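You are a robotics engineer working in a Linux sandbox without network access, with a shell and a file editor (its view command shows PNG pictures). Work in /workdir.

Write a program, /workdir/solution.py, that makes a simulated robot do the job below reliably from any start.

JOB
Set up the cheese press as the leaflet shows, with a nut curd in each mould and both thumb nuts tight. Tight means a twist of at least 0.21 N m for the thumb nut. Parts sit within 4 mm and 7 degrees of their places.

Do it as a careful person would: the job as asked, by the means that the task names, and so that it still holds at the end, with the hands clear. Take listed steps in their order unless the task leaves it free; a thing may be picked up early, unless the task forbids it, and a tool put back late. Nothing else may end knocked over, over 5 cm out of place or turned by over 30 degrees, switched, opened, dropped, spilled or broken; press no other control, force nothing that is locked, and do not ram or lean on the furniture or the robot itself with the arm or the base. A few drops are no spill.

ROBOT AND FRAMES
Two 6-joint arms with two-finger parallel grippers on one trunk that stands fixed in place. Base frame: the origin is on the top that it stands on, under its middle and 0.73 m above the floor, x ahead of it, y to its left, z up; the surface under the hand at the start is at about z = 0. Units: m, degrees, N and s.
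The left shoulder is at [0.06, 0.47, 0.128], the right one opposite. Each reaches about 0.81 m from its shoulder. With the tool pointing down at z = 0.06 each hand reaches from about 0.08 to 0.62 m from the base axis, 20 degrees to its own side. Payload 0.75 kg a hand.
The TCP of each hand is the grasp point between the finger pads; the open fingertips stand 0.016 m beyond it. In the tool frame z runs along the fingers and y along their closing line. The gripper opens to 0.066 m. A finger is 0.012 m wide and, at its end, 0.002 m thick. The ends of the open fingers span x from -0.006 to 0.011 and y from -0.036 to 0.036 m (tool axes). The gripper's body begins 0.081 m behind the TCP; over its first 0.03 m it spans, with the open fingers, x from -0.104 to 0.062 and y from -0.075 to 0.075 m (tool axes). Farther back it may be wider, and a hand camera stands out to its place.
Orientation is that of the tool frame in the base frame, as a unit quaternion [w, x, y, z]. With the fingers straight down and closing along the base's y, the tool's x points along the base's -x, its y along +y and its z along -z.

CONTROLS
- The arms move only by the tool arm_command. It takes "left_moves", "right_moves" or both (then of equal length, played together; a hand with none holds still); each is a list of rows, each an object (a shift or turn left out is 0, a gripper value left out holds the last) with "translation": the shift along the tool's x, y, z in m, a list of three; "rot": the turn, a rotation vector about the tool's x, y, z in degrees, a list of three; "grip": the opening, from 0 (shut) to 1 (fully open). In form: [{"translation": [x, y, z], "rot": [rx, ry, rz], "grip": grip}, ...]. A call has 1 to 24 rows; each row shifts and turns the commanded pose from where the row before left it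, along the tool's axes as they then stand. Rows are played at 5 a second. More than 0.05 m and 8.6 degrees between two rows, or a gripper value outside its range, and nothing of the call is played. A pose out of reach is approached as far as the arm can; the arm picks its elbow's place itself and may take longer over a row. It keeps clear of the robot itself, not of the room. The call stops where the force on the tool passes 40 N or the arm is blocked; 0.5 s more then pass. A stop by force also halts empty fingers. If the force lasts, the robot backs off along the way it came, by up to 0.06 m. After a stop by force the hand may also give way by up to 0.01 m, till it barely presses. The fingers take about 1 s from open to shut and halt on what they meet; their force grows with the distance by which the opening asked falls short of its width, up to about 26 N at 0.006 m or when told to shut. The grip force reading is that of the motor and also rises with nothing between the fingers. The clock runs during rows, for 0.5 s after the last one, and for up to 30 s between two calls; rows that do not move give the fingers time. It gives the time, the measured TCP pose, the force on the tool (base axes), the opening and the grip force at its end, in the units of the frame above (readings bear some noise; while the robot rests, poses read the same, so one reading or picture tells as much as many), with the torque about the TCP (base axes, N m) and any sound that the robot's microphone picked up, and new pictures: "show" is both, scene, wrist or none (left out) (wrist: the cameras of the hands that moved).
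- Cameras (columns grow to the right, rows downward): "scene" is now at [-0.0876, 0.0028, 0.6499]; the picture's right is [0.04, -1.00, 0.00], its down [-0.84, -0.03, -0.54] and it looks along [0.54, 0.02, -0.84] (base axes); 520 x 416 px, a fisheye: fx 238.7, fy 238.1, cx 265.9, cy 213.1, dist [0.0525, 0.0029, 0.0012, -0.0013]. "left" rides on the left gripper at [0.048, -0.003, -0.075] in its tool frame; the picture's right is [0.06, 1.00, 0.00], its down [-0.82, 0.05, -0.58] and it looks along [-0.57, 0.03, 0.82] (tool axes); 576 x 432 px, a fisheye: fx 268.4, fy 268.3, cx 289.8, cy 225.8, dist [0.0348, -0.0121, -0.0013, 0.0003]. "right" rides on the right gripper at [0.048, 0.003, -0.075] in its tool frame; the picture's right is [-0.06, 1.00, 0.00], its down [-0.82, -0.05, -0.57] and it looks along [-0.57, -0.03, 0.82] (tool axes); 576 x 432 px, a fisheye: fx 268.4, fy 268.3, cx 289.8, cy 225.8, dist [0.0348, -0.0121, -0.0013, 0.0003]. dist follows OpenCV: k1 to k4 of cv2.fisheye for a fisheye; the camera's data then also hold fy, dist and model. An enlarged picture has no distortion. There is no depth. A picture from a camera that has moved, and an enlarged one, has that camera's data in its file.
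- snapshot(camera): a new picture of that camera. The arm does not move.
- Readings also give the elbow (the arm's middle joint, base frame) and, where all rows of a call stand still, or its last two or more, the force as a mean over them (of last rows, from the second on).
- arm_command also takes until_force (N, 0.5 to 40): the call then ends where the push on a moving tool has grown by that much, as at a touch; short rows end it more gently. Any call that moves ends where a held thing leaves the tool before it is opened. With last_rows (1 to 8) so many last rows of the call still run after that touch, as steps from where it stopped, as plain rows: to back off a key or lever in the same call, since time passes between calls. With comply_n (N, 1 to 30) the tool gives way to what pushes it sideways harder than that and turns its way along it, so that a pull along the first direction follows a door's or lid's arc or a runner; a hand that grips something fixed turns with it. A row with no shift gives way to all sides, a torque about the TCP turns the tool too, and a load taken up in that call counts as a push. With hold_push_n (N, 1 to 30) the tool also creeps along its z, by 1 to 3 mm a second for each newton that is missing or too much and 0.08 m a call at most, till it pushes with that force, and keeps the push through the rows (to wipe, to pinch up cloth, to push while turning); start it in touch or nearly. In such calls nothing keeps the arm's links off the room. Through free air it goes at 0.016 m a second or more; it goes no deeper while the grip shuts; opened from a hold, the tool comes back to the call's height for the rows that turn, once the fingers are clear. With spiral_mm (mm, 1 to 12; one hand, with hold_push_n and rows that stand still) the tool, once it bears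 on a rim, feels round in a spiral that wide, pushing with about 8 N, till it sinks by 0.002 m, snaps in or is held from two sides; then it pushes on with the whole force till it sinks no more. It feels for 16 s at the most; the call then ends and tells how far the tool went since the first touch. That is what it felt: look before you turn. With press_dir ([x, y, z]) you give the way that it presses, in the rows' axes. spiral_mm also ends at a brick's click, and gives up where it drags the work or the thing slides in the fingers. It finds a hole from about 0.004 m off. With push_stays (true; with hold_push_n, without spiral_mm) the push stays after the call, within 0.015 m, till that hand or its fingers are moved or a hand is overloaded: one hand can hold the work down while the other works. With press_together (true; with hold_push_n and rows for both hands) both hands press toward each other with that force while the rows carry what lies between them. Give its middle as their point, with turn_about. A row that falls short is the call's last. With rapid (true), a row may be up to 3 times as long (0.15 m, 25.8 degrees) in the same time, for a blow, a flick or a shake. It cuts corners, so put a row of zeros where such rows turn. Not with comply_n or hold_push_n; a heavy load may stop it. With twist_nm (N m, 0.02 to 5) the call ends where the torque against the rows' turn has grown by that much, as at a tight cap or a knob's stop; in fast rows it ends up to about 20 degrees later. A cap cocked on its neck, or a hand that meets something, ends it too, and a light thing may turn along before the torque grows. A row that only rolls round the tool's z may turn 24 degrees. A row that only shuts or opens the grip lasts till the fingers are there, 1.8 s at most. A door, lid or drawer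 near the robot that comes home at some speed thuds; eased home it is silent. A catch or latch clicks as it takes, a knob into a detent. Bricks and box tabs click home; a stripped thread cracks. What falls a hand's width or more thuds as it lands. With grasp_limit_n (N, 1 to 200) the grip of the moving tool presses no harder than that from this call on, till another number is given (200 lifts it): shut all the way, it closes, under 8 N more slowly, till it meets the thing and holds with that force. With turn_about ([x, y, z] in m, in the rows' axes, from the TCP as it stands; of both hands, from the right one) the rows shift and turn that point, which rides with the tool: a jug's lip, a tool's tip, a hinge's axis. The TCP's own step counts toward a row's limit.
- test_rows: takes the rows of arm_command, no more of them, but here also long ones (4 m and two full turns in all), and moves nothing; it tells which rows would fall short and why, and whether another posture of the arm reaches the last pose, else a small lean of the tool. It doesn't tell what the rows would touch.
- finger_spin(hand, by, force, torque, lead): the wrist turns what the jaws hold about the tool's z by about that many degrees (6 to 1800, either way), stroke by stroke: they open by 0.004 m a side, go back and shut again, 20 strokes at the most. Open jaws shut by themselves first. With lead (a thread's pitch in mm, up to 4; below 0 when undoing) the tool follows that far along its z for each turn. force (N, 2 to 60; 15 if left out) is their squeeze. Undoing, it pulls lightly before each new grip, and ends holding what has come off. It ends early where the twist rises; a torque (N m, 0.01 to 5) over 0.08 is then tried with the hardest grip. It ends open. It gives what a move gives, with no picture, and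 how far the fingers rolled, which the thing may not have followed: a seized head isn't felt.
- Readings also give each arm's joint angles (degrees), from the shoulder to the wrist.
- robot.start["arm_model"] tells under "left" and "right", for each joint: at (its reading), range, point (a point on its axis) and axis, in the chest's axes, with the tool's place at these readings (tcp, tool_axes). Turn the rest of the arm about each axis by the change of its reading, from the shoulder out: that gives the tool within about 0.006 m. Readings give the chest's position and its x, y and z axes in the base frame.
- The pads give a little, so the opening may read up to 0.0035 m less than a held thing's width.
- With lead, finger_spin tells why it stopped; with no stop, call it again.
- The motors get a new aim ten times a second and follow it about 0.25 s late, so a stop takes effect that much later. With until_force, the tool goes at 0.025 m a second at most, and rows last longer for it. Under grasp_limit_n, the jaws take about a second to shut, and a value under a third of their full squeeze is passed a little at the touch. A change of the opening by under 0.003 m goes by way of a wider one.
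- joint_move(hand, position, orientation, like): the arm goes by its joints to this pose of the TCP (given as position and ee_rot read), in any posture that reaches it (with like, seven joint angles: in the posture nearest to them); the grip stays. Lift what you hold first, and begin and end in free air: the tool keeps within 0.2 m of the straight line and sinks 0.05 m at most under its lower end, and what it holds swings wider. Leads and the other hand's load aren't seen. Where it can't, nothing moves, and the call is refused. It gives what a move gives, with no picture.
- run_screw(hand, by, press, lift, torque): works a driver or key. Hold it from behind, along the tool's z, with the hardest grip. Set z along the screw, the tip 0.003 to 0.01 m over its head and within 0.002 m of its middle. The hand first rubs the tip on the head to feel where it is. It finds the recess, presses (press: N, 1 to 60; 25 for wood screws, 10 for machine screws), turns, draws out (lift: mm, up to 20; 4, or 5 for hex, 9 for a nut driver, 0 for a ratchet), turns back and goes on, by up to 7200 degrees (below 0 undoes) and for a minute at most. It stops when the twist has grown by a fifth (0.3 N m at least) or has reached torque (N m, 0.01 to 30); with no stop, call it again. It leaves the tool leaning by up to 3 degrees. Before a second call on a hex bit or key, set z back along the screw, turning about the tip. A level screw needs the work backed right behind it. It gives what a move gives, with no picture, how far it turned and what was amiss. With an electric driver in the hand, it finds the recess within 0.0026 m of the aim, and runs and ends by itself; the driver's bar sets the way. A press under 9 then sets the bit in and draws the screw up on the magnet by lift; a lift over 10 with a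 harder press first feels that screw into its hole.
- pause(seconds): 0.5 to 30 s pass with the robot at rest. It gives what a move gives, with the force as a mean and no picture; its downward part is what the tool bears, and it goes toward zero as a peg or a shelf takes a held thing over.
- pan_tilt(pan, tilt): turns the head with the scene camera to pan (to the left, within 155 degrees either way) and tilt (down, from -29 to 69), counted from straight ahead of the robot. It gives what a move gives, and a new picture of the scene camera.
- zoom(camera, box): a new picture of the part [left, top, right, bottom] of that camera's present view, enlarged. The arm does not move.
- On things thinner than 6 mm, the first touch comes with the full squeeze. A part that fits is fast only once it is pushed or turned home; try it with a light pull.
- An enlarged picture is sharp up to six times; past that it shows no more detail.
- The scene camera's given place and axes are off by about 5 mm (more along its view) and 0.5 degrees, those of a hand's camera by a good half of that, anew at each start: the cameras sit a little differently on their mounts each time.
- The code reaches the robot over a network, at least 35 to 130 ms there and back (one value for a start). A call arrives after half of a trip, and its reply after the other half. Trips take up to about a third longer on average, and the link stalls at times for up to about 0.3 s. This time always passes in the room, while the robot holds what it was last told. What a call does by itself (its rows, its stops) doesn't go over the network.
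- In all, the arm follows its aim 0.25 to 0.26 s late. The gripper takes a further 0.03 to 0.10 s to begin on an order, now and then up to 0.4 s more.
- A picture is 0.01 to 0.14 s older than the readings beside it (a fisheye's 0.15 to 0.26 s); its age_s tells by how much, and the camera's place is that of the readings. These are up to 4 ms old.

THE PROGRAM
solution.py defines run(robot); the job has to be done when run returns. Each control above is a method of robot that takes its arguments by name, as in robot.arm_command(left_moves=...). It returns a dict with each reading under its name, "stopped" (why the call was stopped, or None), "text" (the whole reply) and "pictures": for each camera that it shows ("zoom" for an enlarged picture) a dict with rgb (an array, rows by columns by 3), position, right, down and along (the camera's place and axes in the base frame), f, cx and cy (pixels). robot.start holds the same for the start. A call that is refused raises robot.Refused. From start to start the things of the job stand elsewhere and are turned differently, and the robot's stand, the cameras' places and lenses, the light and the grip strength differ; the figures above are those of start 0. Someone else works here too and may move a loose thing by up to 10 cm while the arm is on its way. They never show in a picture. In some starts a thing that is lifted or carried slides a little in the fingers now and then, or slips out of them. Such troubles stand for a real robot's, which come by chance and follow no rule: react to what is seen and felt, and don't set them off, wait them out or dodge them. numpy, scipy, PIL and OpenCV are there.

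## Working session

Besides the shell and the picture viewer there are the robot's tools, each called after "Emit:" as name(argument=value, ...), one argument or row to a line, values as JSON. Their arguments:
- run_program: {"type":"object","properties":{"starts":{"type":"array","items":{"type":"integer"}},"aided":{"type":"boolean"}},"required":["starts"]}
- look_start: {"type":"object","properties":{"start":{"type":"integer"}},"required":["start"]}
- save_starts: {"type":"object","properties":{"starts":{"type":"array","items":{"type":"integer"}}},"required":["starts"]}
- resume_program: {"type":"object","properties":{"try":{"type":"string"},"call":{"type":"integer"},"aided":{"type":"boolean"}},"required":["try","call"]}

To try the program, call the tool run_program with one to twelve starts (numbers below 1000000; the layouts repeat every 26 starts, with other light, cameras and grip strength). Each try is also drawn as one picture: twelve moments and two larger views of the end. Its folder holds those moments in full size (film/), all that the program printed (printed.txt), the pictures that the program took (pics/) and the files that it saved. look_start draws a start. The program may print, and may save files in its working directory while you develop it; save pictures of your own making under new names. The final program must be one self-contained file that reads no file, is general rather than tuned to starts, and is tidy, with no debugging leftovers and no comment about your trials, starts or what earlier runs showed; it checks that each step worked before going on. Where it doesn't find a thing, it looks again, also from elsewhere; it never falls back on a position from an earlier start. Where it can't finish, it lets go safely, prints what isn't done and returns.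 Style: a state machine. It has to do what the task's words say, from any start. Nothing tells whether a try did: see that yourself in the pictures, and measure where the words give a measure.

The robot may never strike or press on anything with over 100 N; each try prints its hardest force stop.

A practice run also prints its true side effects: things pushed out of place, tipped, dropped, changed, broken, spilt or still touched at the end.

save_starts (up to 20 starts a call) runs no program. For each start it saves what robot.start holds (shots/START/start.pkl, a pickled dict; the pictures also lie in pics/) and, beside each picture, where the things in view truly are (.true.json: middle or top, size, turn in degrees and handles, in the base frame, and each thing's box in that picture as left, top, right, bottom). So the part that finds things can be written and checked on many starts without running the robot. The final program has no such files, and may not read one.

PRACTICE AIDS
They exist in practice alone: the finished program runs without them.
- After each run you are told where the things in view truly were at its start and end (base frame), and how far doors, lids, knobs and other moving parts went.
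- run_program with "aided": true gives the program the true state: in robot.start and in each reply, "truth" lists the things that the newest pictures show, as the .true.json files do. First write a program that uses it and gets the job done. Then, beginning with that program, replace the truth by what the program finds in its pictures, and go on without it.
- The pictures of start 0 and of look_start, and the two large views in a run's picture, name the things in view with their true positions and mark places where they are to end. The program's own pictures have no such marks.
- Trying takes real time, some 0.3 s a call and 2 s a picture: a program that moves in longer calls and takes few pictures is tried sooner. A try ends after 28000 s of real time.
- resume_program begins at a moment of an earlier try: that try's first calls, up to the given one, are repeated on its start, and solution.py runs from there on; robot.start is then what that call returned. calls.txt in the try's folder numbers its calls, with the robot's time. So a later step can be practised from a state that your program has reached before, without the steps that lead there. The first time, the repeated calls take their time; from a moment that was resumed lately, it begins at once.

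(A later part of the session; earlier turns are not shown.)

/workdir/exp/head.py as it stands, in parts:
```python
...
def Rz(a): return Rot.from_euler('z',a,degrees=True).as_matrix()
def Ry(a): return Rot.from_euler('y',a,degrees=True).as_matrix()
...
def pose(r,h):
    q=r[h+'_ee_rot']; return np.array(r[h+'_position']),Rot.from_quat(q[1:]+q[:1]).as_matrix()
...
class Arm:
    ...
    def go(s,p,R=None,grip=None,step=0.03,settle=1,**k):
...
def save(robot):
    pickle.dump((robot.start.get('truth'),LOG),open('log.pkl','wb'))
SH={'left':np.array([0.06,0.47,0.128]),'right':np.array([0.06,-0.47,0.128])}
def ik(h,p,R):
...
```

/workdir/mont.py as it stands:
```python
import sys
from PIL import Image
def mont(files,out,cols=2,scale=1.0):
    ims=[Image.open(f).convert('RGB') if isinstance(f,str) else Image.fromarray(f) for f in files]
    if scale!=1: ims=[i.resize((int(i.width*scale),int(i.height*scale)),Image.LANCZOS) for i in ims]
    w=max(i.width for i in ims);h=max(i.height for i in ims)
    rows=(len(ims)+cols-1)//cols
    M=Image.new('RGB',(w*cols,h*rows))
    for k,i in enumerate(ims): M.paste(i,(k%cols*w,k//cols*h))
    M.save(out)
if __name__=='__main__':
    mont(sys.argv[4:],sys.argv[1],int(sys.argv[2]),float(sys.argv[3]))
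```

Emit:
run_program(
  starts=[0,2,3,5,7,10],
  aided=true,
)

```text
start 0: the program ran to its end; ended at 164 s after 130 calls; force stops 0; side effects: none; picture: runs/005_start0/film.png
truly, at the start (base frame, m): press base middle [0.244, -0.188, 0.083], turned -100.0 degrees; drain disc middle [0.209, 0.179, 0.015], turned 125.0 degrees; drain disc middle [0.31, -0.369, 0.015], turned 46.0 degrees; cheese mould middle [0.418, 0.256, 0.035], turned -14.0 degrees; cheese mould middle [0.527, -0.401, 0.025], turned 159.0 degrees; nut curd middle [0.294, 0.003, 0.024], turned -63.0 degrees; nut curd middle [0.204, -0.019, 0.024], turned -178.0 degrees; wooden follower middle [0.373, 0.183, 0.028], turned 84.0 degrees; wooden follower middle [0.207, -0.44, 0.028], turned -165.0 degrees; press spring middle [0.459, -0.044, 0.022], turned 65.0 degrees; press spring middle [0.398, -0.402, 0.022], turned 111.0 degrees; cross bar middle [0.41, -0.067, 0.016], turned 91.0 degrees; thumb nut middle [0.311, 0.247, 0.018], turned -25.0 degrees; thumb nut middle [0.34, -0.474, 0.01], turned -155.0 degrees; green prep board middle [0.342, -0.102, 0.005], turned -91.0 degrees; leaflet middle [0.624, -0.084, 0.133], turned -90.0 degrees
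truly, at the end (base frame, m): press base middle [0.244, -0.188, 0.083], turned -100.0 degrees; drain disc middle [0.209, 0.179, 0.015], turned 125.0 degrees; drain disc middle [0.31, -0.369, 0.015], turned 46.0 degrees; cheese mould middle [0.418, 0.256, 0.035], turned -14.0 degrees; cheese mould middle [0.527, -0.401, 0.025], turned 159.0 degrees; nut curd middle [0.294, 0.003, 0.024], turned -63.0 degrees; nut curd middle [0.204, -0.019, 0.024], turned -178.0 degrees; wooden follower middle [0.373, 0.183, 0.028], turned 84.0 degrees; wooden follower middle [0.207, -0.44, 0.028], turned -165.0 degrees; press spring middle [0.445, -0.338, 0.022], turned 109.0 degrees; cross bar middle [0.41, -0.067, 0.016], turned 91.0 degrees; thumb nut middle [0.311, 0.247, 0.018], turned -25.0 degrees; thumb nut middle [0.34, -0.474, 0.01], turned -155.0 degrees; red cloth middle [0.339, -0.614, 0.005], its own corners [[0.474, -0.544, 0.001], [0.467, -0.689, 0.001], [0.217, -0.715, 0.001], [0.209, -0.578, 0.001]], 56% lying open; cream cloth middle [0.357, 0.4, 0.009], its own corners [[0.234, 0.305, 0.001], [0.241, 0.456, 0.001], [0.479, 0.5, 0.001], [0.478, 0.34, 0.001]], 43% lying open
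drain disc 33.4 [209.9 177.1  85.8] [-0.9  1.9 -0.8] [ 0.14 -0.22  0.05] [0.9, -0.4, 2.0] [0.14, 0.12, -0.03] 0.066 0.1 None
cheese mould 41.8 [418.4 255.7 123.8] [-0.4  0.3  1.2] [0.15 0.06 0.04] [0.8, -0.8, 3.4] [0.12, 0.13, 0.01] 0.066 0.0 None
nut curd 50.0 [294.9   2.1 202.4] [-0.9  0.9  7.6] [1.14 0.31 0.29] [2.6, -4.7, 3.4] [0.15, 0.09, 0.02] 0.066 0.0 None
nut curd 56.5 [206.3 -21.4 184. ] [-2.3  2.4 26. ] [2.78 0.71 0.53] [4.5, -15.2, 4.4] [0.16, 0.06, -0.02] 0.066 0.0 None
wooden follower 64.5 [372.9 182.9 110.8] [0.1 0.1 0.2] [ 0.08  0.24 -0.13] [0.4, -1.2, 2.9] [0.15, 0.09, 0.01] 0.066 0.0 None
thumb nut 72.0 [309.6 246.9  90.8] [1.4 0.1 0.2] [0.09 0.07 0.23] [1.2, 0.2, 3.5] [0.08, 0.16, 0.02] 0.066 0.1 None
press base 103.6 [ 245.  -188.6  210.5] [-1.   0.6 -0.5] [-0.25  0.07  0.03] [0.2, 0.0, 2.8] [-0.09, 0.13, 0.01] 0.0656 0.2 None
drain disc 110.6 [ 311.6 -370.3  203.1] [-1.6  1.3  6.9] [-0.69  1.57 -0.27] [5.9, 2.8, 3.0] [-0.11, 0.1, 0.04] 0.0656 0.1 None
cheese mould 118.4 [ 527.6 -400.4  113.3] [-0.6 -0.6  1.7] [-0.01  0.26  0.09] [2.1, 0.4, 3.1] [0.01, 0.13, -0.04] 0.0656 0.1 None
nut curd 128.0 [295.9   3.6 195.4] [-1.9 -0.6 14.6] [-1.42  0.56 -0.13] [4.3, 7.4, 4.5] [-0.11, 0.05, 0.03] 0.0656 0.1 None
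nut curd 134.8 [206.6 -16.8 186.7] [-2.6 -2.2 23.3] [-2.43  0.68 -0.1 ] [4.3, 12.2, 3.2] [-0.17, 0.01, 0.02] 0.0656 0.1 None
press spring 143.9 [ 398.9 -401.2  100.7] [-0.9 -0.8 -1.7] [-0.16  0.05  0.25] [1.5, 0.2, 2.1] [-0.05, 0.18, 0.01] 0.0656 0.0 None
thumb nut 153.9 [ 340.8 -473.3   90.2] [-0.8 -0.7 -2.2] [-0.26  0.02  0.44] [1.0, -0.7, 3.2] [0.01, 0.16, -0.03] 0.0656 0.0 None

start 2: the program ran to its end; ended at 156 s after 129 calls; force stops 1, the hardest at 47 N; side effects: none; picture: runs/005_start2/film.png
truly, at the start (base frame, m): press base middle [0.298, -0.059, 0.083], turned -91.0 degrees; drain disc middle [0.136, 0.12, 0.005], turned 21.0 degrees; drain disc middle [0.282, -0.338, 0.015], turned 115.0 degrees; cheese mould middle [0.429, 0.157, 0.035], turned 109.0 degrees; cheese mould middle [0.405, -0.406, 0.035], turned 124.0 degrees; nut curd middle [0.349, 0.226, 0.024], turned 14.0 degrees; nut curd middle [0.172, -0.125, 0.021], turned 62.0 degrees; wooden follower middle [0.282, 0.274, 0.028], turned 172.0 degrees; wooden follower middle [0.205, -0.304, 0.028], turned -14.0 degrees; press spring middle [0.289, 0.141, 0.022], turned -127.0 degrees; press spring middle [0.163, -0.016, 0.008], turned -91.0 degrees; cross bar middle [0.418, -0.062, 0.016], turned -91.0 degrees; thumb nut middle [0.497, 0.291, 0.018], turned -75.0 degrees; thumb nut middle [0.47, -0.141, 0.018], turned -3.0 degrees; green prep board middle [0.343, -0.06, 0.005], turned -91.0 degrees; leaflet middle [0.629, -0.019, 0.133], turned -89.0 degrees
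truly, at the end (base frame, m): press base middle [0.298, -0.059, 0.083], turned -91.0 degrees; drain disc middle [0.136, 0.12, 0.005], turned 21.0 degrees; drain disc middle [0.282, -0.338, 0.015], turned 115.0 degrees; cheese mould middle [0.429, 0.157, 0.035], turned 109.0 degrees; cheese mould middle [0.405, -0.406, 0.035], turned 124.0 degrees; nut curd middle [0.349, 0.226, 0.024], turned 14.0 degrees; nut curd middle [0.172, -0.125, 0.021], turned 62.0 degrees; wooden follower middle [0.282, 0.274, 0.028], turned 172.0 degrees; wooden follower middle [0.205, -0.304, 0.028], turned -14.0 degrees; press spring middle [0.289, 0.141, 0.022], turned -127.0 degrees; press spring middle [0.163, -0.016, 0.008], turned -91.0 degrees; cross bar middle [0.418, -0.062, 0.016], turned -91.0 degrees; thumb nut middle [0.497, 0.291, 0.018], turned -75.0 degrees; thumb nut middle [0.47, -0.141, 0.018], turned -3.0 degrees; green prep board middle [0.343, -0.06, 0.005], turned -91.0 degrees; leaflet middle [0.629, -0.019, 0.133], turned -89.0 degrees
0 None
cheese mould 41.8 [429.8 156.3 119.6] [-0.8  0.7  5.4] [0.61 0.46 0.55] [0.4, 0.0, 3.9] [0.13, 0.13, 0.01] 0.066 0.1 None
nut curd 49.0 [349.6 224.5 100.6] [-0.6  1.5  2.4] [0.45 0.25 0.41] [1.3, -1.1, 3.7] [0.11, 0.16, -0.05] 0.066 0.1 None
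wooden follower 56.3 [283.2 273.  110.2] [-1.2  1.   0.8] [0.48 0.08 0.42] [1.3, -1.1, 3.8] [0.12, 0.15, 0.0] 0.066 0.0 None
press spring 63.3 [290.3 138.4 205.4] [-1.3  2.6  4.6] [0.59 0.18 0.58] [0.6, -0.9, 2.8] [0.12, 0.12, 0.01] 0.066 0.1 None
press spring 70.8 [167.2 -18.2  78.7] [-4.2  2.2  6.3] [1.01 0.22 0.56] [0.3, 1.4, 0.7] [0.14, 0.01, 0.02] 0.066 0.1 None
thumb nut 80.1 [498.5 287.2 204.7] [-1.5  3.8  5.3] [ 0.58  0.6  -0.09] [1.9, -1.4, 3.0] [0.02, 0.23, 0.0] 0.066 0.2 None
press base 108.9 [295.1 -10.5 216.5] [  2.9 -48.5  -6.5] [ 0.16 -0.01  1.34] [3.0, 4.8, 4.0] [-0.15, 0.1, 0.01] 0.066 0.0 None
drain disc 117.2 [ 283.8 -286.9   93.9] [ -1.8 -51.1  -8.9] [ 1.02 -0.48  0.82] [0.3, -0.5, 3.8] [-0.12, 0.13, 0.05] 0.066 0.1 None
cheese mould 124.7 [ 405.5 -353.9  132.7] [ -0.5 -52.1  -7.7] [ 1.13 -0.16  1.08] [1.6, -0.5, 2.4] [-0.06, 0.17, 0.03] 0.066 0.0 None
nut curd 133.0 [168.9 -77.4 221.8] [  3.1 -47.6 -11.8] [ 0.7  -0.21  1.1 ] [0.8, 1.4, 3.4] [-0.21, 0.02, 0.01] 0.066 0.1 None
wooden follower 140.3 [ 207.8 -254.9  118.8] [ -2.8 -49.1  -7.8] [ 1.15 -0.44  0.81] [0.0, 0.0, 3.6] [-0.15, 0.08, 0.01] 0.066 0.1 None
press spring 149.0 [160.3  31.2  90. ] [  2.7 -47.2  -5. ] [ 0.03 -0.23  1.02] [2.0, 6.8, 1.0] [-0.16, 0.08, -0.02] 0.066 0.0 None
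clock: 155.8
left_position: [0.249, 0.677, 0.2487]
left_ee_rot: [-0.004, -0.003, 1.0, -0.002]
left_wrist_force: [-0.5, -0.5, -0.1]
left_torque: [-0.01, -0.01, -0.02]
left_width: 0.066
left_finger_force: 0.0
left_joint angles: [-47.4, -14.5, 0.0, 101.7, -0.2, 93.4, -47.2]
left_elbow: [0.048, 0.4571, 0.433]
right_position: [0.4063, -0.0678, 0.2203]
right_ee_rot: [-0.002, -0.204, 0.979, 0.004]
right_wrist_force: [-2.4, -2.9, 0.0]
right_torque: [0.09, -0.11, -0.1]
right_width: 0.066
right_finger_force: 0.1
right_joint angles: [49.1, 48.8, 0.0, 13.6, 0.6, 117.6, 25.7]
right_elbow: [0.233, -0.2699, 0.281]
right hand out of reach, approached as far as the arm can: row 10 (row 10: the arm is stretched; short by 0.008 m and 0.0 degrees)
right joints allow a turn about the tool's z of: [150.0, -200.0]
chest position: [-0.0001, 0.0001, 0.128]
chest axes: [[1.0, 0.0, 0.0], [0.0, 1.0, 0.0], [0.0, 0.0, 1.0]]
head pan, tilt: [0.0, 57.0]
stops so far: 1, the hardest at 47 N

start 3: the program ran to its end; ended at 148 s after 115 calls; force stops 1, the hardest at 40 N; side effects: none; picture: runs/005_start3/film.png
truly, at the start (base frame, m): press base middle [0.238, -0.126, 0.082], turned -170.0 degrees; drain disc middle [0.17, 0.196, 0.01], turned 22.0 degrees; drain disc middle [0.394, -0.349, 0.015], turned 82.0 degrees; cheese mould middle [0.507, 0.353, 0.031], turned -165.0 degrees; cheese mould middle [0.262, 0.021, 0.035], turned -171.0 degrees; nut curd middle [0.36, 0.223, 0.024], turned 135.0 degrees; nut curd middle [0.249, -0.387, 0.02], turned 81.0 degrees; wooden follower middle [0.394, 0.364, 0.024], turned 175.0 degrees; wooden follower middle [0.165, 0.016, 0.018], turned 149.0 degrees; press spring middle [0.171, 0.25, 0.008], turned -90.0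 degrees; press spring middle [0.502, -0.08, 0.022], turned 76.0 degrees; cross bar middle [0.463, 0.083, 0.016], turned 98.0 degrees; thumb nut middle [0.286, 0.314, 0.018], turned -92.0 degrees; thumb nut middle [0.377, -0.287, 0.018], turned -122.0 degrees; green prep board middle [0.35, -0.01, 0.005], turned -90.0 degrees; leaflet middle [0.635, -0.012, 0.133], turned -90.0 degrees
truly, at the end (base frame, m): press base middle [0.238, -0.126, 0.082], turned -170.0 degrees; drain disc middle [0.17, 0.196, 0.01], turned 22.0 degrees; drain disc middle [0.394, -0.349, 0.015], turned 82.0 degrees; cheese mould middle [0.507, 0.353, 0.031], turned -165.0 degrees; cheese mould middle [0.262, 0.021, 0.035], turned -171.0 degrees; nut curd middle [0.36, 0.223, 0.024], turned 135.0 degrees; nut curd middle [0.249, -0.387, 0.02], turned 81.0 degrees; wooden follower middle [0.394, 0.364, 0.024], turned 175.0 degrees; wooden follower middle [0.165, 0.016, 0.018], turned 149.0 degrees; press spring middle [0.171, 0.25, 0.008], turned -90.0 degrees; press spring middle [0.502, -0.08, 0.022], turned 76.0 degrees; cross bar middle [0.463, 0.083, 0.016], turned 98.0 degrees; thumb nut middle [0.286, 0.314, 0.018], turned -92.0 degrees; thumb nut middle [0.377, -0.287, 0.018], turned -122.0 degrees; green prep board middle [0.35, -0.01, 0.005], turned -90.0 degrees; cream cloth middle [0.357, 0.5, 0.009], its own corners [[0.234, 0.405, 0.001], [0.241, 0.556, 0.001], [0.479, 0.601, 0.001], [0.478, 0.44, 0.001]], 43% lying open
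n row 20 (right hand): the force on the tool passed its limit at 40 N (the readings are from after the stop); the commanded pose is now the measured one
drain disc 33.2 [168.2 196.9  85.1] [ 1.8 -0.9  2.9] [ 0.41  0.   -0.02] [-1.4, -0.6, 2.8] [0.14, 0.09, 0.03] 0.0661 0.1 None
cheese mould 42.3 [505.9 354.6 207. ] [ 1.1 -1.6  3. ] [0.36 0.5  0.09] [1.4, -0.9, 3.4] [0.11, 0.16, -0.04] 0.0661 0.1 None
cheese mould 51.2 [263.2  21.5 109.5] [-1.2 -0.5 15.5] [1.64 0.76 0.33] [2.4, -5.2, 1.6] [0.21, 0.0, -0.01] 0.0661 0.0 None
nut curd 59.7 [360.  221.9  99.9] [0.  1.1 3.1] [0.58 0.43 0.41] [-0.3, -1.2, 3.5] [0.14, 0.13, -0.01] 0.0661 0.0 None
wooden follower 67.8 [393.6 362.9 112.9] [0.4 1.1 2.1] [0.34 0.32 0.18] [0.9, 0.5, 3.2] [0.06, 0.2, -0.01] 0.0661 0.1 None
wooden follower 77.4 [168.9  14.1  96.6] [-3.9  1.9  4.4] [0.97 0.34 0.33] [-0.5, -1.1, 2.6] [0.21, 0.03, 0.02] 0.0661 0.0 None
press spring 86.1 [170.8 248.1  84.3] [0.2 1.9 0.7] [0.25 0.07 0.49] [-0.6, -0.1, 3.1] [0.18, 0.17, 0.01] 0.0661 0.0 None
thumb nut 95.6 [284.9 313.5  87.4] [1.1 0.5 3.6] [0.48 0.31 0.24] [0.5, 0.0, 3.6] [0.1, 0.13, -0.03] 0.0661 0.0 None
press base 124.1 [248.6 -28.7 210. ] [-10.6 -97.3   0. ] [-0.38  0.25  0.45] [1.9, 2.1, 3.7] [-0.18, 0.08, 0.01] 0.0661 0.0 None
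drain disc 132.5 [ 402.3 -249.4   85.8] [ -8.3 -99.6  -0.8] [-0.19  0.29  0.68] [1.3, 1.4, 3.6] [-0.16, 0.16, 0.0] 0.0661 0.1 None
nut curd 140.8 [ 260.3 -290.3  108.8] [-11.3 -96.7  -2.8] [-0.04  0.23  0.68] [1.2, 0.8, 4.0] [-0.15, 0.11, 0.02] 0.0661 0.0 None
clock: 148.1
left_position: [0.2472, 0.676, 0.2459]
left_ee_rot: [-0.004, -0.005, 1.0, -0.001]
left_wrist_force: [-0.8, -0.4, 0.1]
left_torque: [0.0, 0.02, -0.01]
left_width: 0.0661
left_finger_force: 0.0
left_joint angles: [-47.5, -14.9, 0.0, 102.5, -0.3, 92.9, -47.0]
left_elbow: [0.0471, 0.455, 0.4329]
right_position: [0.1857, 0.0483, 0.2109]
right_ee_rot: [0.005, 0.807, -0.59, 0.001]
right_wrist_force: [-1.9, -6.2, -1.6]
right_torque: [0.16, -0.05, -0.02]
right_width: 0.0661
right_finger_force: 0.1
right_joint angles: [76.3, 48.7, 0.0, 15.9, 0.2, 116.0, -31.4]
right_elbow: [0.123, -0.2131, 0.281]
right hand out of reach, approached as far as the arm can: row 12 (row 12: the arm is stretched; short by 0.008 m and 2.0 degrees)
right joints allow a turn about the tool's z of: [200.0, -140.0]
chest position: [-0.0001, -0.0, 0.1279]
chest axes: [[1.0, 0.0, 0.0], [0.0, 1.0, 0.0], [0.0, 0.0, 1.0]]
head pan, tilt: [-0.1, 56.9]
stops so far: 1, the hardest at 40 N

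start 5: the program ran to its end; ended at 97 s after 80 calls; force stops 1, the hardest at 47 N; side effects: none; picture: runs/005_start5/film.png
truly, at the start (base frame, m): press base middle [0.305, -0.01, 0.083], turned -90.0 degrees; drain disc middle [0.192, 0.267, 0.015], turned 69.0 degrees; drain disc middle [0.194, -0.296, 0.015], turned 54.0 degrees; cheese mould middle [0.171, 0.165, 0.031], turned -23.0 degrees; cheese mould middle [0.192, -0.069, 0.035], turned -1.0 degrees; nut curd middle [0.43, 0.163, 0.024], turned -95.0 degrees; nut curd middle [0.435, -0.368, 0.024], turned 165.0 degrees; wooden follower middle [0.352, 0.294, 0.028], turned -120.0 degrees; wooden follower middle [0.281, -0.24, 0.028], turned -75.0 degrees; press spring middle [0.258, 0.363, 0.012], turned 88.0 degrees; press spring middle [0.269, -0.296, 0.022], turned 2.0 degrees; cross bar middle [0.425, -0.01, 0.016], turned -90.0 degrees; thumb nut middle [0.506, 0.329, 0.018], turned 129.0 degrees; thumb nut middle [0.491, -0.049, 0.018], turned 52.0 degrees; green prep board middle [0.35, -0.01, 0.005], turned -90.0 degrees; leaflet middle [0.623, -0.01, 0.133], turned -90.0 degrees
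truly, at the end (base frame, m): press base middle [0.305, -0.01, 0.083], turned -90.0 degrees; drain disc middle [0.192, 0.267, 0.015], turned 69.0 degrees; drain disc middle [0.194, -0.296, 0.015], turned 54.0 degrees; cheese mould middle [0.171, 0.165, 0.031], turned -23.0 degrees; cheese mould middle [0.192, -0.069, 0.035], turned -1.0 degrees; nut curd middle [0.353, 0.21, 0.024], turned -100.0 degrees; nut curd middle [0.435, -0.368, 0.024], turned 165.0 degrees; wooden follower middle [0.352, 0.294, 0.028], turned -120.0 degrees; wooden follower middle [0.281, -0.24, 0.028], turned -75.0 degrees; press spring middle [0.258, 0.363, 0.012], turned 88.0 degrees; press spring middle [0.269, -0.296, 0.022], turned 2.0 degrees; cross bar middle [0.425, -0.01, 0.016], turned -90.0 degrees; thumb nut middle [0.506, 0.329, 0.018], turned 129.0 degrees; thumb nut middle [0.491, -0.049, 0.018], turned 52.0 degrees; green prep board middle [0.35, -0.01, 0.005], turned -90.0 degrees; cream cloth middle [0.357, 0.5, 0.009], its own corners [[0.234, 0.405, 0.001], [0.241, 0.556, 0.001], [0.479, 0.601, 0.001], [0.478, 0.44, 0.001]], 43% lying open
left_joint angles: [-47.9, -14.4, 0.0, 102.0, -0.1, 93.1, -47.8]
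left_elbow: [0.0491, 0.4569, 0.4329]
right_position: [0.2626, -0.5812, 0.2476]
right_ee_rot: [0.0, -0.013, 1.0, 0.016]
right_wrist_force: [0.6, -0.5, 0.2]
right_torque: [0.02, -0.07, 0.01]
right_width: 0.066
right_finger_force: 0.0
right_joint angles: [-30.1, -23.5, 0.0, 109.6, 1.6, 94.9, -31.5]
right_elbow: [0.0041, -0.4381, 0.4268]
right joints allow a turn about the tool's z of: [200.0, -140.0]
chest position: [-0.0, -0.0001, 0.1279]
chest axes: [[1.0, 0.0, 0.0], [0.0, 1.0, 0.0], [0.0, 0.0, 1.0]]
head pan, tilt: [3.8, 63.4]
stops so far: 1, the hardest at 47 N
stopped in row 20 (right hand): the force on the tool passed its limit at 47 N (the readings are from after the stop); the commanded pose is now the measured one
drain disc 31.2 [191.1 266.7  84.7] [0.9 0.3 0.3] [ 0.1  -0.05  0.03] [1.6, -0.1, 3.5] [0.11, 0.08, -0.05] 0.066 0.1 None
cheese mould 38.5 [170.8 162.9 130.2] [ 0.2  2.1 -0.2] [ 0.41 -0.06  0.26] [-0.2, 0.0, 3.1] [0.13, 0.07, 0.04] 0.066 0.0 None
nut curd 46.7 [429.4 160.9 101.8] [0.6 2.1 1.2] [0.32 0.06 0.08] [0.4, -1.3, 2.1] [0.1, 0.13, 0.03] 0.066 0.0 None
wooden follower 54.4 [350.6 292.9 111.7] [ 1.4  1.1 -0.7] [ 0.35 -0.08 -0.18] [-0.3, 0.0, 3.7] [0.02, 0.16, 0.01] 0.066 0.0 None
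press spring 61.9 [256.7 361.2  89.7] [ 1.3  1.8 -0.7] [ 0.02 -0.16  0.12] [-0.1, -1.9, 3.0] [0.02, 0.16, -0.01] 0.066 0.0 None
thumb nut 69.8 [503.5 327.2 207.7] [2.5 1.8 2.3] [0.21 0.42 0.03] [1.9, -1.0, 2.9] [0.01, 0.15, 0.02] 0.066 0.1 None
clock: 96.8
left_position: [0.2492, 0.6777, 0.2489]
left_ee_rot: [-0.003, 0.0, 1.0, -0.003]
left_wrist_force: [0.0, 0.8, 2.3]
left_torque: [-0.1, 0.1, 0.0]
left_width: 0.066
left_finger_force: 0.0
left_joint angles: [-47.6, -14.4, 0.0, 101.5, -0.1, 93.4, -47.7]
left_elbow: [0.0489, 0.4581, 0.433]
right_position: [0.3127, -0.0089, 0.2233]
right_ee_rot: [-0.007, -0.424, 0.906, -0.001]
right_wrist_force: [-1.7, -2.8, -0.9]
right_torque: [-0.19, 0.12, 0.01]
right_width: 0.0655
right_finger_force: 0.0
right_joint angles: [61.1, 46.8, 0.0, 16.8, 0.5, 117.1, 11.1]
right_elbow: [0.1849, -0.2432, 0.2901]
right hand out of reach, approached as far as the arm can: row 7 (row 7: the arm is stretched; short by 0.011 m and 2.0 degrees)
right joints allow a turn about the tool's z of: [160.0, -180.0]
chest position: [-0.0, -0.0001, 0.1279]
chest axes: [[1.0, 0.0, 0.0], [0.0, 1.0, 0.0], [0.0, 0.0, 1.0]]
head pan, tilt: [0.1, 56.9]
stops so far: 1, the hardest at 47 N

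start 7: the program ran to its end; ended at 117 s after 95 calls; force stops 0; side effects: none; picture: runs/005_start7/film.png
truly, at the start (base frame, m): press base middle [0.293, -0.146, 0.083], turned 41.0 degrees; drain disc middle [0.405, 0.06, 0.015], turned 45.0 degrees; drain disc middle [0.184, -0.319, 0.013], turned -155.0 degrees; cheese mould middle [0.166, 0.056, 0.03], turned 74.0 degrees; cheese mould middle [0.375, -0.37, 0.035], turned 134.0 degrees; nut curd middle [0.523, 0.184, 0.02], turned 78.0 degrees; nut curd middle [0.176, -0.39, 0.02], turned 1.0 degrees; wooden follower middle [0.324, 0.207, 0.028], turned 22.0 degrees; wooden follower middle [0.22, -0.461, 0.028], turned 168.0 degrees; press spring middle [0.405, 0.271, 0.008], turned 2.0 degrees; press spring middle [0.482, -0.327, 0.022], turned -151.0 degrees; cross bar middle [0.477, -0.127, 0.016], turned -100.0 degrees; thumb nut middle [0.178, 0.2, 0.01], turned 25.0 degrees; thumb nut middle [0.462, -0.435, 0.018], turned 69.0 degrees; red cloth middle [0.339, -0.614, 0.005], its own corners [[0.474, -0.544, 0.001], [0.467, -0.689, 0.001], [0.217, -0.715, 0.001], [0.209, -0.578, 0.001]], 56% lying open; green prep board middle [0.35, -0.11, 0.005], turned -90.0 degrees
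truly, at the end (base frame, m): press base middle [0.293, -0.146, 0.083], turned 41.0 degrees; drain disc middle [0.405, 0.06, 0.015], turned 45.0 degrees; drain disc middle [0.184, -0.319, 0.013], turned -155.0 degrees; cheese mould middle [0.166, 0.056, 0.03], turned 74.0 degrees; cheese mould middle [0.375, -0.37, 0.035], turned 134.0 degrees; nut curd middle [0.523, 0.184, 0.02], turned 78.0 degrees; nut curd middle [0.176, -0.39, 0.02], turned 1.0 degrees; wooden follower middle [0.324, 0.207, 0.028], turned 22.0 degrees; wooden follower middle [0.22, -0.461, 0.028], turned 168.0 degrees; press spring middle [0.405, 0.271, 0.008], turned 2.0 degrees; press spring middle [0.482, -0.327, 0.022], turned -151.0 degrees; cross bar middle [0.477, -0.127, 0.016], turned -100.0 degrees; thumb nut middle [0.178, 0.2, 0.01], turned 25.0 degrees; thumb nut middle [0.471, -0.378, 0.018], turned 62.0 degrees; red cloth middle [0.339, -0.614, 0.005], its own corners [[0.474, -0.544, 0.001], [0.467, -0.689, 0.001], [0.217, -0.715, 0.001], [0.209, -0.578, 0.001]], 56% lying open; cream cloth middle [0.357, 0.4, 0.009], its own corners [[0.234, 0.305, 0.001], [0.241, 0.456, 0.001], [0.479, 0.5, 0.001], [0.478, 0.34, 0.001]], 43% lying open
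cheese mould 31.2 [168.4  58.7 124.4] [-2.4 -2.7  2.6] [ 0.41 -0.02  0.24] [0.1, -2.1, 2.9] [0.2, 0.03, 0.04] 0.0659 0.1 None
wooden follower 39.3 [323.2 208.9 109.6] [ 0.8 -1.9  1.4] [0.21 0.15 0.22] [0.7, -1.8, 2.3] [0.11, 0.13, 0.02] 0.0659 0.1 None
press spring 46.8 [406.6 273.4  81.4] [-1.6 -2.4  3.6] [0.27 0.25 0.3 ] [1.0, -1.0, 2.3] [0.07, 0.15, 0.01] 0.0659 0.1 None
thumb nut 55.2 [181.  201.   86.4] [-3.  -1.   1.6] [0.1  0.24 0.16] [0.5, -0.5, 3.3] [0.17, 0.14, 0.05] 0.0659 0.0 None
press base 85.6 [ 295.4 -146.2  209.2] [-2.4  0.2  0.8] [-0.59  0.31 -0.23] [1.7, 2.3, 3.6] [-0.15, 0.15, 0.05] 0.0659 0.0 None
cheese mould 92.9 [ 375.7 -367.9  123.6] [-0.7 -2.1  1.4] [-0.12  0.3   0.18] [1.8, 0.5, 2.7] [-0.08, 0.19, 0.03] 0.0659 0.0 None
press spring 99.6 [ 481.4 -328.   209.4] [0.6 1.  0.6] [-0.15  0.6  -0.42] [1.4, -0.5, 2.6] [-0.03, 0.19, 0.0] 0.0659 0.1 None
thumb nut 106.8 [ 463.1 -433.4   88.5] [-1.1 -1.6  2.5] [ 0.05  0.25 -0.26] [2.2, -0.4, 3.0] [-0.01, 0.2, 0.04] 0.0659 0.0 None

start 10: the program ran to its end; ended at 99 s after 80 calls; force stops 1, the hardest at 40 N; side effects: none; picture: runs/005_start10/film.png
truly, at the start (base frame, m): press base middle [0.305, -0.01, 0.083], turned -90.0 degrees; drain disc middle [0.399, 0.365, 0.011], turned 128.0 degrees; drain disc middle [0.187, -0.344, 0.014], turned -103.0 degrees; cheese mould middle [0.265, 0.317, 0.035], turned 155.0 degrees; cheese mould middle [0.512, -0.367, 0.031], turned -116.0 degrees; nut curd middle [0.36, 0.216, 0.024], turned 26.0 degrees; nut curd middle [0.262, -0.277, 0.024], turned 18.0 degrees; wooden follower middle [0.437, 0.207, 0.028], turned 170.0 degrees; wooden follower middle [0.369, -0.328, 0.028], turned 62.0 degrees; press spring middle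 [0.173, -0.018, 0.012], turned -162.0 degrees; press spring middle [0.273, -0.345, 0.022], turned 104.0 degrees; cross bar middle [0.425, -0.01, 0.016], turned -90.0 degrees; thumb nut middle [0.497, 0.183, 0.018], turned 2.0 degrees; thumb nut middle [0.179, -0.117, 0.01], turned 147.0 degrees; green prep board middle [0.35, -0.01, 0.005], turned -90.0 degrees; leaflet middle [0.627, -0.02, 0.133], turned -91.0 degrees
truly, at the end (base frame, m): press base middle [0.305, -0.01, 0.083], turned -90.0 degrees; drain disc middle [0.399, 0.365, 0.011], turned 128.0 degrees; drain disc middle [0.187, -0.344, 0.014], turned -103.0 degrees; cheese mould middle [0.265, 0.317, 0.035], turned 155.0 degrees; cheese mould middle [0.512, -0.367, 0.031], turned -116.0 degrees; nut curd middle [0.36, 0.216, 0.024], turned 26.0 degrees; nut curd middle [0.262, -0.277, 0.024], turned 18.0 degrees; wooden follower middle [0.437, 0.207, 0.028], turned 170.0 degrees; wooden follower middle [0.369, -0.328, 0.028], turned 62.0 degrees; press spring middle [0.173, -0.018, 0.012], turned -162.0 degrees; press spring middle [0.273, -0.345, 0.022], turned 104.0 degrees; cross bar middle [0.425, -0.01, 0.016], turned -90.0 degrees; thumb nut middle [0.497, 0.183, 0.018], turned 2.0 degrees; thumb nut middle [0.179, -0.117, 0.01], turned 147.0 degrees; green prep board middle [0.35, -0.01, 0.005], turned -90.0 degrees; cream cloth middle [0.357, 0.5, 0.009], its own corners [[0.234, 0.405, 0.001], [0.241, 0.556, 0.001], [0.479, 0.601, 0.001], [0.478, 0.44, 0.001]], 43% lying open
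rce: 0.1
left_joint angles: [-47.5, -14.4, 0.0, 101.8, -0.3, 93.3, -47.7]
left_elbow: [0.048, 0.457, 0.4329]
right_position: [0.2625, -0.5829, 0.2534]
right_ee_rot: [-0.005, -0.01, 1.0, 0.004]
right_wrist_force: [0.5, -0.8, 1.1]
right_torque: [0.06, 0.01, 0.02]
right_width: 0.066
right_finger_force: 0.0
right_joint angles: [-29.2, -23.4, 0.0, 108.4, 0.1, 95.8, -30.4]
right_elbow: [0.004, -0.439, 0.4271]
right joints allow a turn about the tool's z of: [200.0, -140.0]
chest position: [-0.0, 0.0, 0.1281]
chest axes: [[1.0, 0.0, 0.0], [0.0, 1.0, 0.0], [0.0, 0.0, 1.0]]
head pan, tilt: [20.6, 68.8]
stops so far: 1, the hardest at 40 N
stopped in row 19 (right hand): the force on the tool passed its limit at 40 N (the readings are from after the stop); the commanded pose is now the measured one
drain disc 32.4 [396.8 363.   90.8] [ 2.2  2.  -0.8] [ 0.39  0.29 -0.32] [1.2, -0.7, 2.3] [0.06, 0.16, 0.02] 0.0657 0.1 None
cheese mould 39.9 [262.  316.9 125.6] [ 3.   0.1 -0.6] [0.26 0.01 0.16] [0.2, 0.1, 2.8] [0.14, 0.14, 0.0] 0.0657 0.0 None
nut curd 46.8 [358.1 214.3 208.7] [1.9 1.7 1.3] [0.48 0.09 0.39] [0.2, 0.4, 2.0] [0.13, 0.13, -0.01] 0.0657 0.0 None
wooden follower 53.3 [433.  203.4 108.7] [4.  3.6 2.3] [ 0.44  0.26 -0.28] [0.6, -0.2, 3.0] [0.11, 0.15, 0.01] 0.0657 0.1 None
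press spring 62.4 [170.9 -18.5  84.8] [2.1 0.5 4.2] [0.61 0.06 0.16] [1.1, -1.0, 2.8] [0.16, 0.07, -0.03] 0.0657 0.0 None
thumb nut 71.0 [493.8 178.3 205.3] [3.2 4.7 4.7] [ 0.7   0.76 -0.11] [1.4, -1.3, 3.7] [0.11, 0.13, 0.02] 0.0657 0.1 None
clock: 98.5
left_position: [0.247, 0.6745, 0.2487]
left_ee_rot: [-0.004, 0.0, 1.0, -0.001]
left_wrist_force: [-0.4, -1.6, 0.3]
left_torque: [-0.04, 0.01, -0.01]
left_width: 0.0657
left_finger_force: 0.0
left_joint angles: [-47.3, -15.2, 0.0, 102.2, -0.3, 93.4, -47.4]
left_elbow: [0.0458, 0.4552, 0.4329]
right_position: [0.3159, -0.0117, 0.2223]
right_ee_rot: [-0.009, -0.423, 0.906, -0.004]
right_wrist_force: [-3.3, -6.8, -2.3]
right_torque: [0.03, 0.04, 0.05]
right_width: 0.066
right_finger_force: 0.1
right_joint angles: [60.7, 46.5, 0.0, 17.6, 0.2, 116.9, 10.8]
right_elbow: [0.1861, -0.244, 0.2911]
right hand out of reach, approached as far as the arm can: row 7 (row 7: the arm is stretched; short by 0.012 m and 2.0 degrees)
right joints allow a turn about the tool's z of: [160.0, -180.0]
chest position: [-0.0, 0.0, 0.1281]
chest axes: [[1.0, 0.0, 0.0], [0.0, 1.0, 0.0], [0.0, 0.0, 1.0]]
head pan, tilt: [0.0, 57.1]
stops so far: 1, the hardest at 40 N
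```

```bash
cd /workdir; ls runs; df -h . | tail -1; du -sh runs/*
```

```text
001_start0
003_start0
004_start0
005_start0
005_start10
005_start2
005_start3
005_start5
005_start7
/dev/vda        252G  1.8G   80G   3% /
11M	runs/001_start0
30M	runs/003_start0
62M	runs/004_start0
52M	runs/005_start0
38M	runs/005_start10
52M	runs/005_start2
48M	runs/005_start3
37M	runs/005_start5
44M	runs/005_start7
```

```bash
cd /workdir; cat > exp/defl.py <<'E'
exec(open('exp/head.py').read())
import glob
for f in ['runs/005_start0/log.pkl','runs/005_start3/log.pkl']:
    T,L=pickle.load(open(f,'rb')); prev={}; bad=set(); n=0
    print(f)
    for l in L:
        if l[0]!='move': continue
        _,h,p,R,r=l; m,Rm=pose(r,h)
        if r['stopped'] or 'out of reach' in r['text']: bad.add(h)
        if h in bad: continue
        qc=ik(h,p,R);qm=ik(h,m,Rm)
        if h in prev and h=='left' and 7<n<33: print(h[0],qm[1:3].round(0),'e',qc-qm,'dq',(qm-prev[h]).round(1))
        prev[h]=qm;n+=1
E
python3 exp/defl.py; python3 mont.py v/a.png 3 1 runs/005_start5/pics/00[1-9]_scene.png $(ls runs/005_start5/pics/0*_left.png | sed -n '2p;3p;5p;7p;9p')
```

```text
runs/005_start0/log.pkl
l [ -6. 100.] e [-0.14  0.12 -0.92 -0.18  0.01 -0.08] dq [-30.6   1.3   3.3  -0.   -4.2 -59.2]
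l [  1. 117.] e [ 0.17 -0.3   0.55 -0.29 -0.27  0.35] dq [ -0.3   7.2  16.8   0.1 -24.7  -0.4]
l [  1. 118.] e [ 0.37 -0.23  0.48 -0.29 -0.28  0.66] dq [ 0.4  0.5  0.5  0.  -1.   0.3]
l [  2. 118.] e [ 0.44 -0.24  0.33 -0.22 -0.22  0.7 ] dq [ 0.6  0.2  0.3 -0.1 -0.5  0.7]
l [ -4. 100.] e [ 0.37 -1.9  -0.94 -0.2   0.39  0.38] dq [ -1.3  -5.9 -17.6  -0.   25.8  -1. ]
l [11. 79.] e [ 0.15 -0.17 -0.76 -0.13  0.33  0.19] dq [ 32.2  15.6 -21.8  -0.1   4.3  14.6]
l [14. 92.] e [ 0.05 -0.24  0.1  -0.1   0.    0.12] dq [  0.1   2.3  13.3  -0.  -16.1   0.1]
l [14. 92.] e [ 0.07 -0.07 -0.22 -0.1   0.16  0.14] dq [ 0.2 -0.1  0.1  0.  -0.1  0.2]
l [14. 92.] e [-0.09 -0.17 -0.8  -0.11  0.14 -0.02] dq [-0.   0.8 -0.2  0.   0.2 -0. ]
l [13. 79.] e [-0.13 -2.2  -0.75 -0.13  0.14  0.13] dq [ -0.   -1.  -13.2   0.   16.2  -0.2]
l [40. 33.] e [ 0.02 -0.52 -0.42 -0.31 -0.    0.22] dq [-32.7  26.7 -46.1   0.2  17.6  14.7]
l [40. 33.] e [ 0.04 -1.39  1.02 -0.23 -0.78  0.26] dq [-0.   0.1  0.9 -0.1 -0.8 -0. ]
l [40. 33.] e [ 0.25 -1.16  0.78 -0.24 -0.77  0.22] dq [ 0.   0.  -0.   0.  -0.   0.3]
l [40. 34.] e [ 0.   -1.37  0.56 -0.35 -0.39 -0.13] dq [-0.1 -0.   0.6  0.1 -0.6 -0. ]
l [41. 32.] e [ 0.11 -0.86  0.21 -0.28 -0.4  -0.  ] dq [ 0.   0.2 -2.1 -0.1  1.8 -0. ]
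l [37. 42.] e [-0.16 -2.78 -0.32 -0.1   0.23  0.35] dq [-9.9 -3.3  9.9 -0.2 -4.8  2.8]
l [37. 44.] e [-0.13 -2.67 -0.42 -0.1   0.22  0.37] dq [-0.  -0.5  1.8 -0.  -1.3 -0. ]
l [35. 49.] e [ 0.21 -2.57 -0.62 -0.12  0.31  0.56] dq [ 0.3 -1.6  4.8  0.  -3.3  0.5]
l [35. 50.] e [-0.18 -2.66 -0.39 -0.1   0.18  0.17] dq [-0.5 -0.4  1.  -0.  -0.6 -0.5]
l [35. 43.] e [ 0.01 -0.2  -1.72 -0.05  0.79  0.37] dq [-0.  -0.  -6.3 -0.   4.6 -0. ]
l [16. 75.] e [ 0.09 -2.7   0.48  0.01 -0.31 -0.05] dq [ 31.  -19.1  32.   -0.1 -11.5  17.2]
l [16. 92.] e [-0.03 -0.16  0.19  0.11 -0.27 -0.2 ] dq [  0.1   0.3  16.3  -0.1 -18.9   0.2]
l [16. 94.] e [ 0.09 -0.83  0.06  0.06 -0.27 -0.07] dq [ 0.8  0.   2.   0.1 -1.2  0.8]
l [16. 95.] e [ 0.04 -2.18  0.22 -0.04 -0.22  0.24] dq [ 0.8  0.   1.3  0.1 -0.1  0.4]
l [14. 77.] e [-0.16 -1.54 -1.42  0.01  0.55  0.03] dq [ -1.4  -1.5 -17.6  -0.   19.4  -1.4]
runs/005_start3/log.pkl
l [ -5. 124.] e [ 0.36 -0.26 -0.34 -0.17  0.22  0.43] dq [  0.1   5.9  18.1  -0.  -25.    0.1]
l [ -4. 125.] e [ 0.4  -0.36 -0.05 -0.18  0.03  0.63] dq [ 0.7  0.6  0.3  0.  -0.9  0.5]
l [ -4. 125.] e [ 0.26 -0.53  0.2  -0.22 -0.21  0.51] dq [ 0.9  0.3  0.   0.  -0.2  0.9]
l [-10. 106.] e [ 0.26 -1.93 -0.52 -0.09 -0.01  0.41] dq [ -1.5  -6.1 -18.4  -0.1  26.5  -1.4]
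l [21. 65.] e [-0.03  0.18 -1.53 -0.22  0.54 -0.21] dq [ 53.7  30.9 -41.1   0.1   8.5  15. ]
l [21. 65.] e [-0.06 -0.08 -0.46 -0.22 -0.04  0.01] dq [ 0.   0.2  0.   0.  -0.4 -0.2]
l [21. 65.] e [ 0.12 -0.13 -0.82 -0.21  0.03  0.19] dq [-0.   0.3 -0.1 -0.   0.1 -0. ]
l [22. 64.] e [-0.15 -0.26 -0.95 -0.21  0.29  0.15] dq [-0.   0.8 -0.8 -0.  -0.  -0.2]
l [22. 64.] e [-0.04 -0.96 -0.87 -0.21  0.57  0.26] dq [-0.  -0.1  0.1 -0.   0.3 -0. ]
l [30. 52.] e [-0.24 -1.07 -0.52  0.01  0.5   0.34] dq [-50.9   7.9 -12.9  -0.2   4.8  14.8]
l [30. 69.] e [-0.16 -1.89  0.15  0.02 -0.07  0.17] dq [ -0.1   0.3  17.4  -0.  -17.    0.2]
l [30. 69.] e [ 0.07 -1.66 -0.04  0.02 -0.12  0.4 ] dq [ 0. -0.  0.  0. -0.  0.]
l [30. 69.] e [-0.26 -1.69  0.   -0.02 -0.01 -0.  ] dq [-0.1 -0.   0.1  0.  -0.2  0. ]
l [31. 50.] e [-0.14 -1.68  1.12  0.05 -0.64  0.12] dq [ -0.    0.4 -19.2  -0.1  18.4  -0. ]
l [ 8. 86.] e [ 0.31 -2.5  -0.23 -0.23  0.06  0.74] dq [ 25.9 -22.4  35.9   0.3 -12.    2.6]
l [ 11. 101.] e [ 0.21 -0.77  0.43 -0.18 -0.37  0.69] dq [  0.1   2.5  15.7  -0.  -20.1   0. ]
l [ 12. 102.] e [ 0.31 -0.85  0.53 -0.2  -0.38  0.8 ] dq [ 0.8  1.1  0.7  0.  -1.8  0.8]
l [ 12. 103.] e [ 0.01 -1.73  0.67 -0.24 -0.56  0.43] dq [-0.5  0.1  1.4  0.  -0.5 -0.4]
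l [ 8. 86.] e [ 0.08 -2.65 -0.34 -0.23  0.1   0.34] dq [ -0.2  -3.5 -17.6  -0.   22.4  -0.1]
l [ 1. 94.] e [ 0.45 -2.32  0.43 -0.24 -0.42  0.74] dq [21.5 -7.6  8.2  0.  -1.2 16.4]
l [  3. 109.] e [ 0.32 -0.39  0.06 -0.24 -0.08  0.59] dq [  0.1   2.1  15.2   0.  -19.1   0.1]
l [  3. 110.] e [ 0.64 -0.48 -0.01 -0.29 -0.03  0.94] dq [ 1.   0.1  1.   0.  -1.   1. ]
l [  3. 111.] e [ 0.64 -1.26  0.14 -0.25  0.35  0.92] dq [ 1.2 -0.   0.4 -0.  -0.1  1.3]
l [ 0. 96.] e [ 0.09 -1.82 -1.15 -0.28  0.56  0.24] dq [ -2.1  -2.6 -14.9   0.   19.2  -1.9]
l [23. 62.] e [-0.33 -1.47  0.51  0.01 -0.18  0.26] dq [-58.9  23.3 -34.1  -0.3   9.5  16.9]
```

View /workdir/v/a.png

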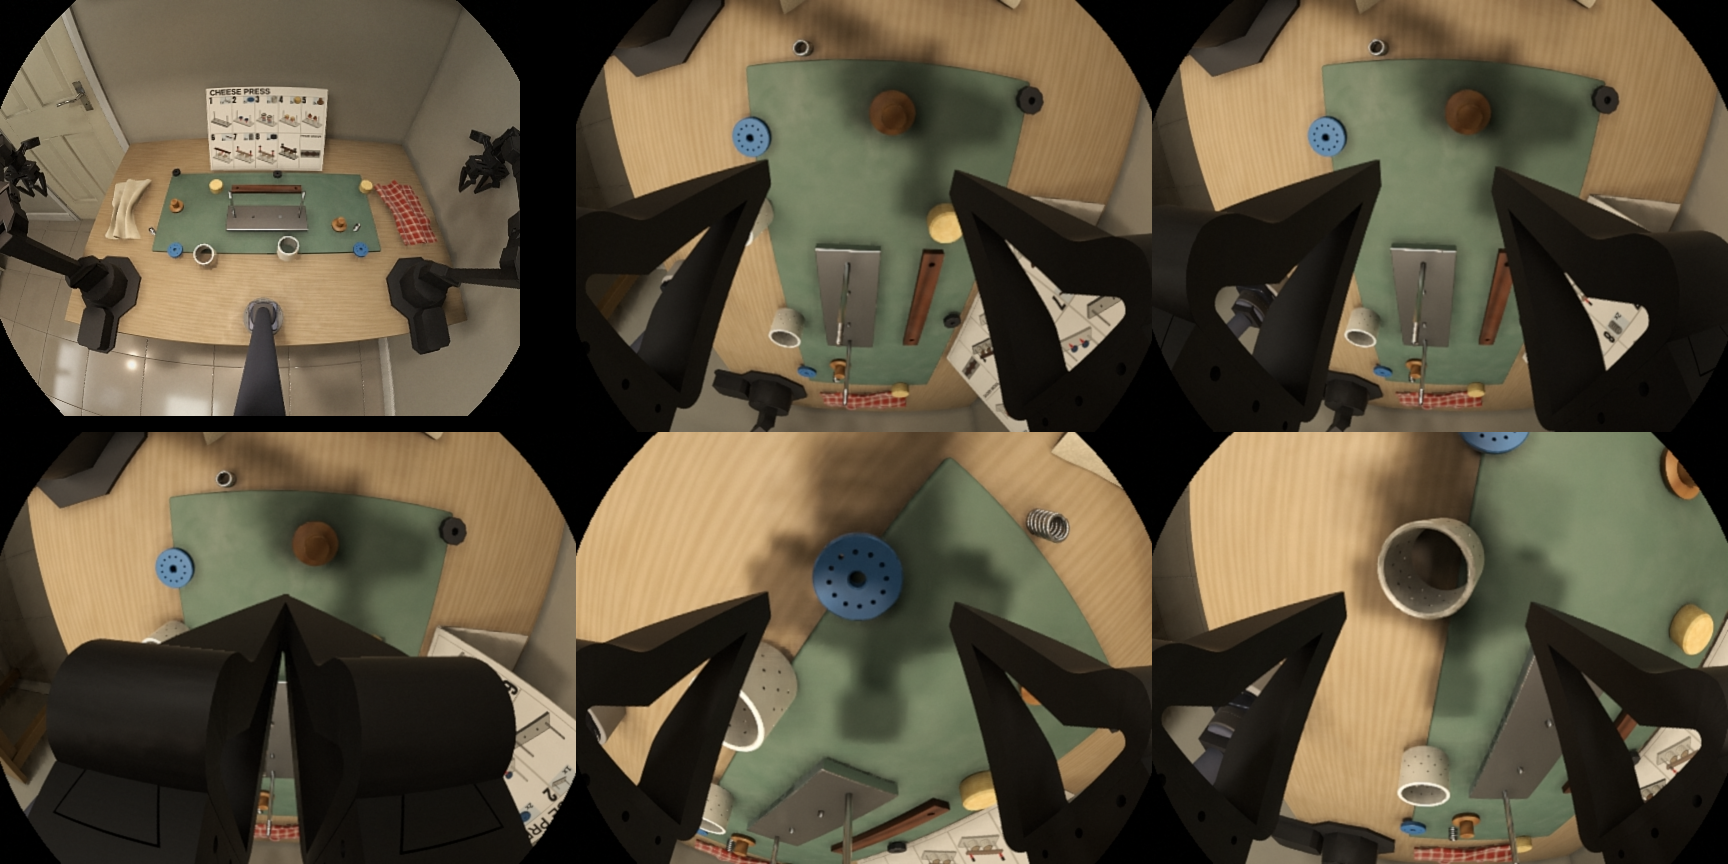

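```bash
cd /workdir; cat >> exp/head.py <<'E'
def jac(h,q):
    R1=Rz(q[0]);R2=R1@Ry(q[1]+11.24);R3=R1@Ry(q[1]+q[2]);R5=R3@Rz(q[3])@Ry(q[4])
    s=SH[h];e=s+0.3059*R2[:,2];w=e+0.3*R3[:,2];t=w+0.1997*R5[:,2]
    ax=[R1[:,2],R1[:,1],R1[:,1],R3[:,2],R5[:,1],R5[:,2]];pt=[s,s,e,w,w,w]
    return np.array([np.r_[np.cross(a,t-p),a] for a,p in zip(ax,pt)]).T
E
cat exp/head.py > solution.py; cat >> solution.py <<'E'
def run(robot):
  f=open('o.txt','w')
  try:
    a=Arm(robot,'right'); h='right'
    def pr(tag):
        r=a.r; m,Rm=pose(r,h); q=ik(h,m,Rm); J=jac(h,q)
        tau=J.T@np.r_[r[h+'_wrist_force'],r[h+'_torque']]
        print(tag,m*1000,'c-m',(a.p-m)*1000,'q',q[:3],'e',(ik(h,a.p,a.R)-q),'tau',tau[:5],file=f)
    pr('jm')
    a.go([0.36,-0.2,0.23],D,settle=2); pr('go')
    a.r=robot.pause(seconds=2); pr('pause')
    for j,st in ((0,0.1),(1,0.4),(2,0.3)):
        for s in (1,-1):
            for i in range(7 if s==1 else 9):
                q=ik(h,a.p,a.R); d=jac(h,q)[:,j]*np.radians(s*st)
                a.go(a.p+d[:3],Rot.from_rotvec(d[3:]).as_matrix()@a.R,settle=0); pr(f'j{j}{s:+d}')
            a.r=robot.pause(seconds=3); pr('paus')
  finally: save(robot); f.close()
E
```

```text
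(no output)
```

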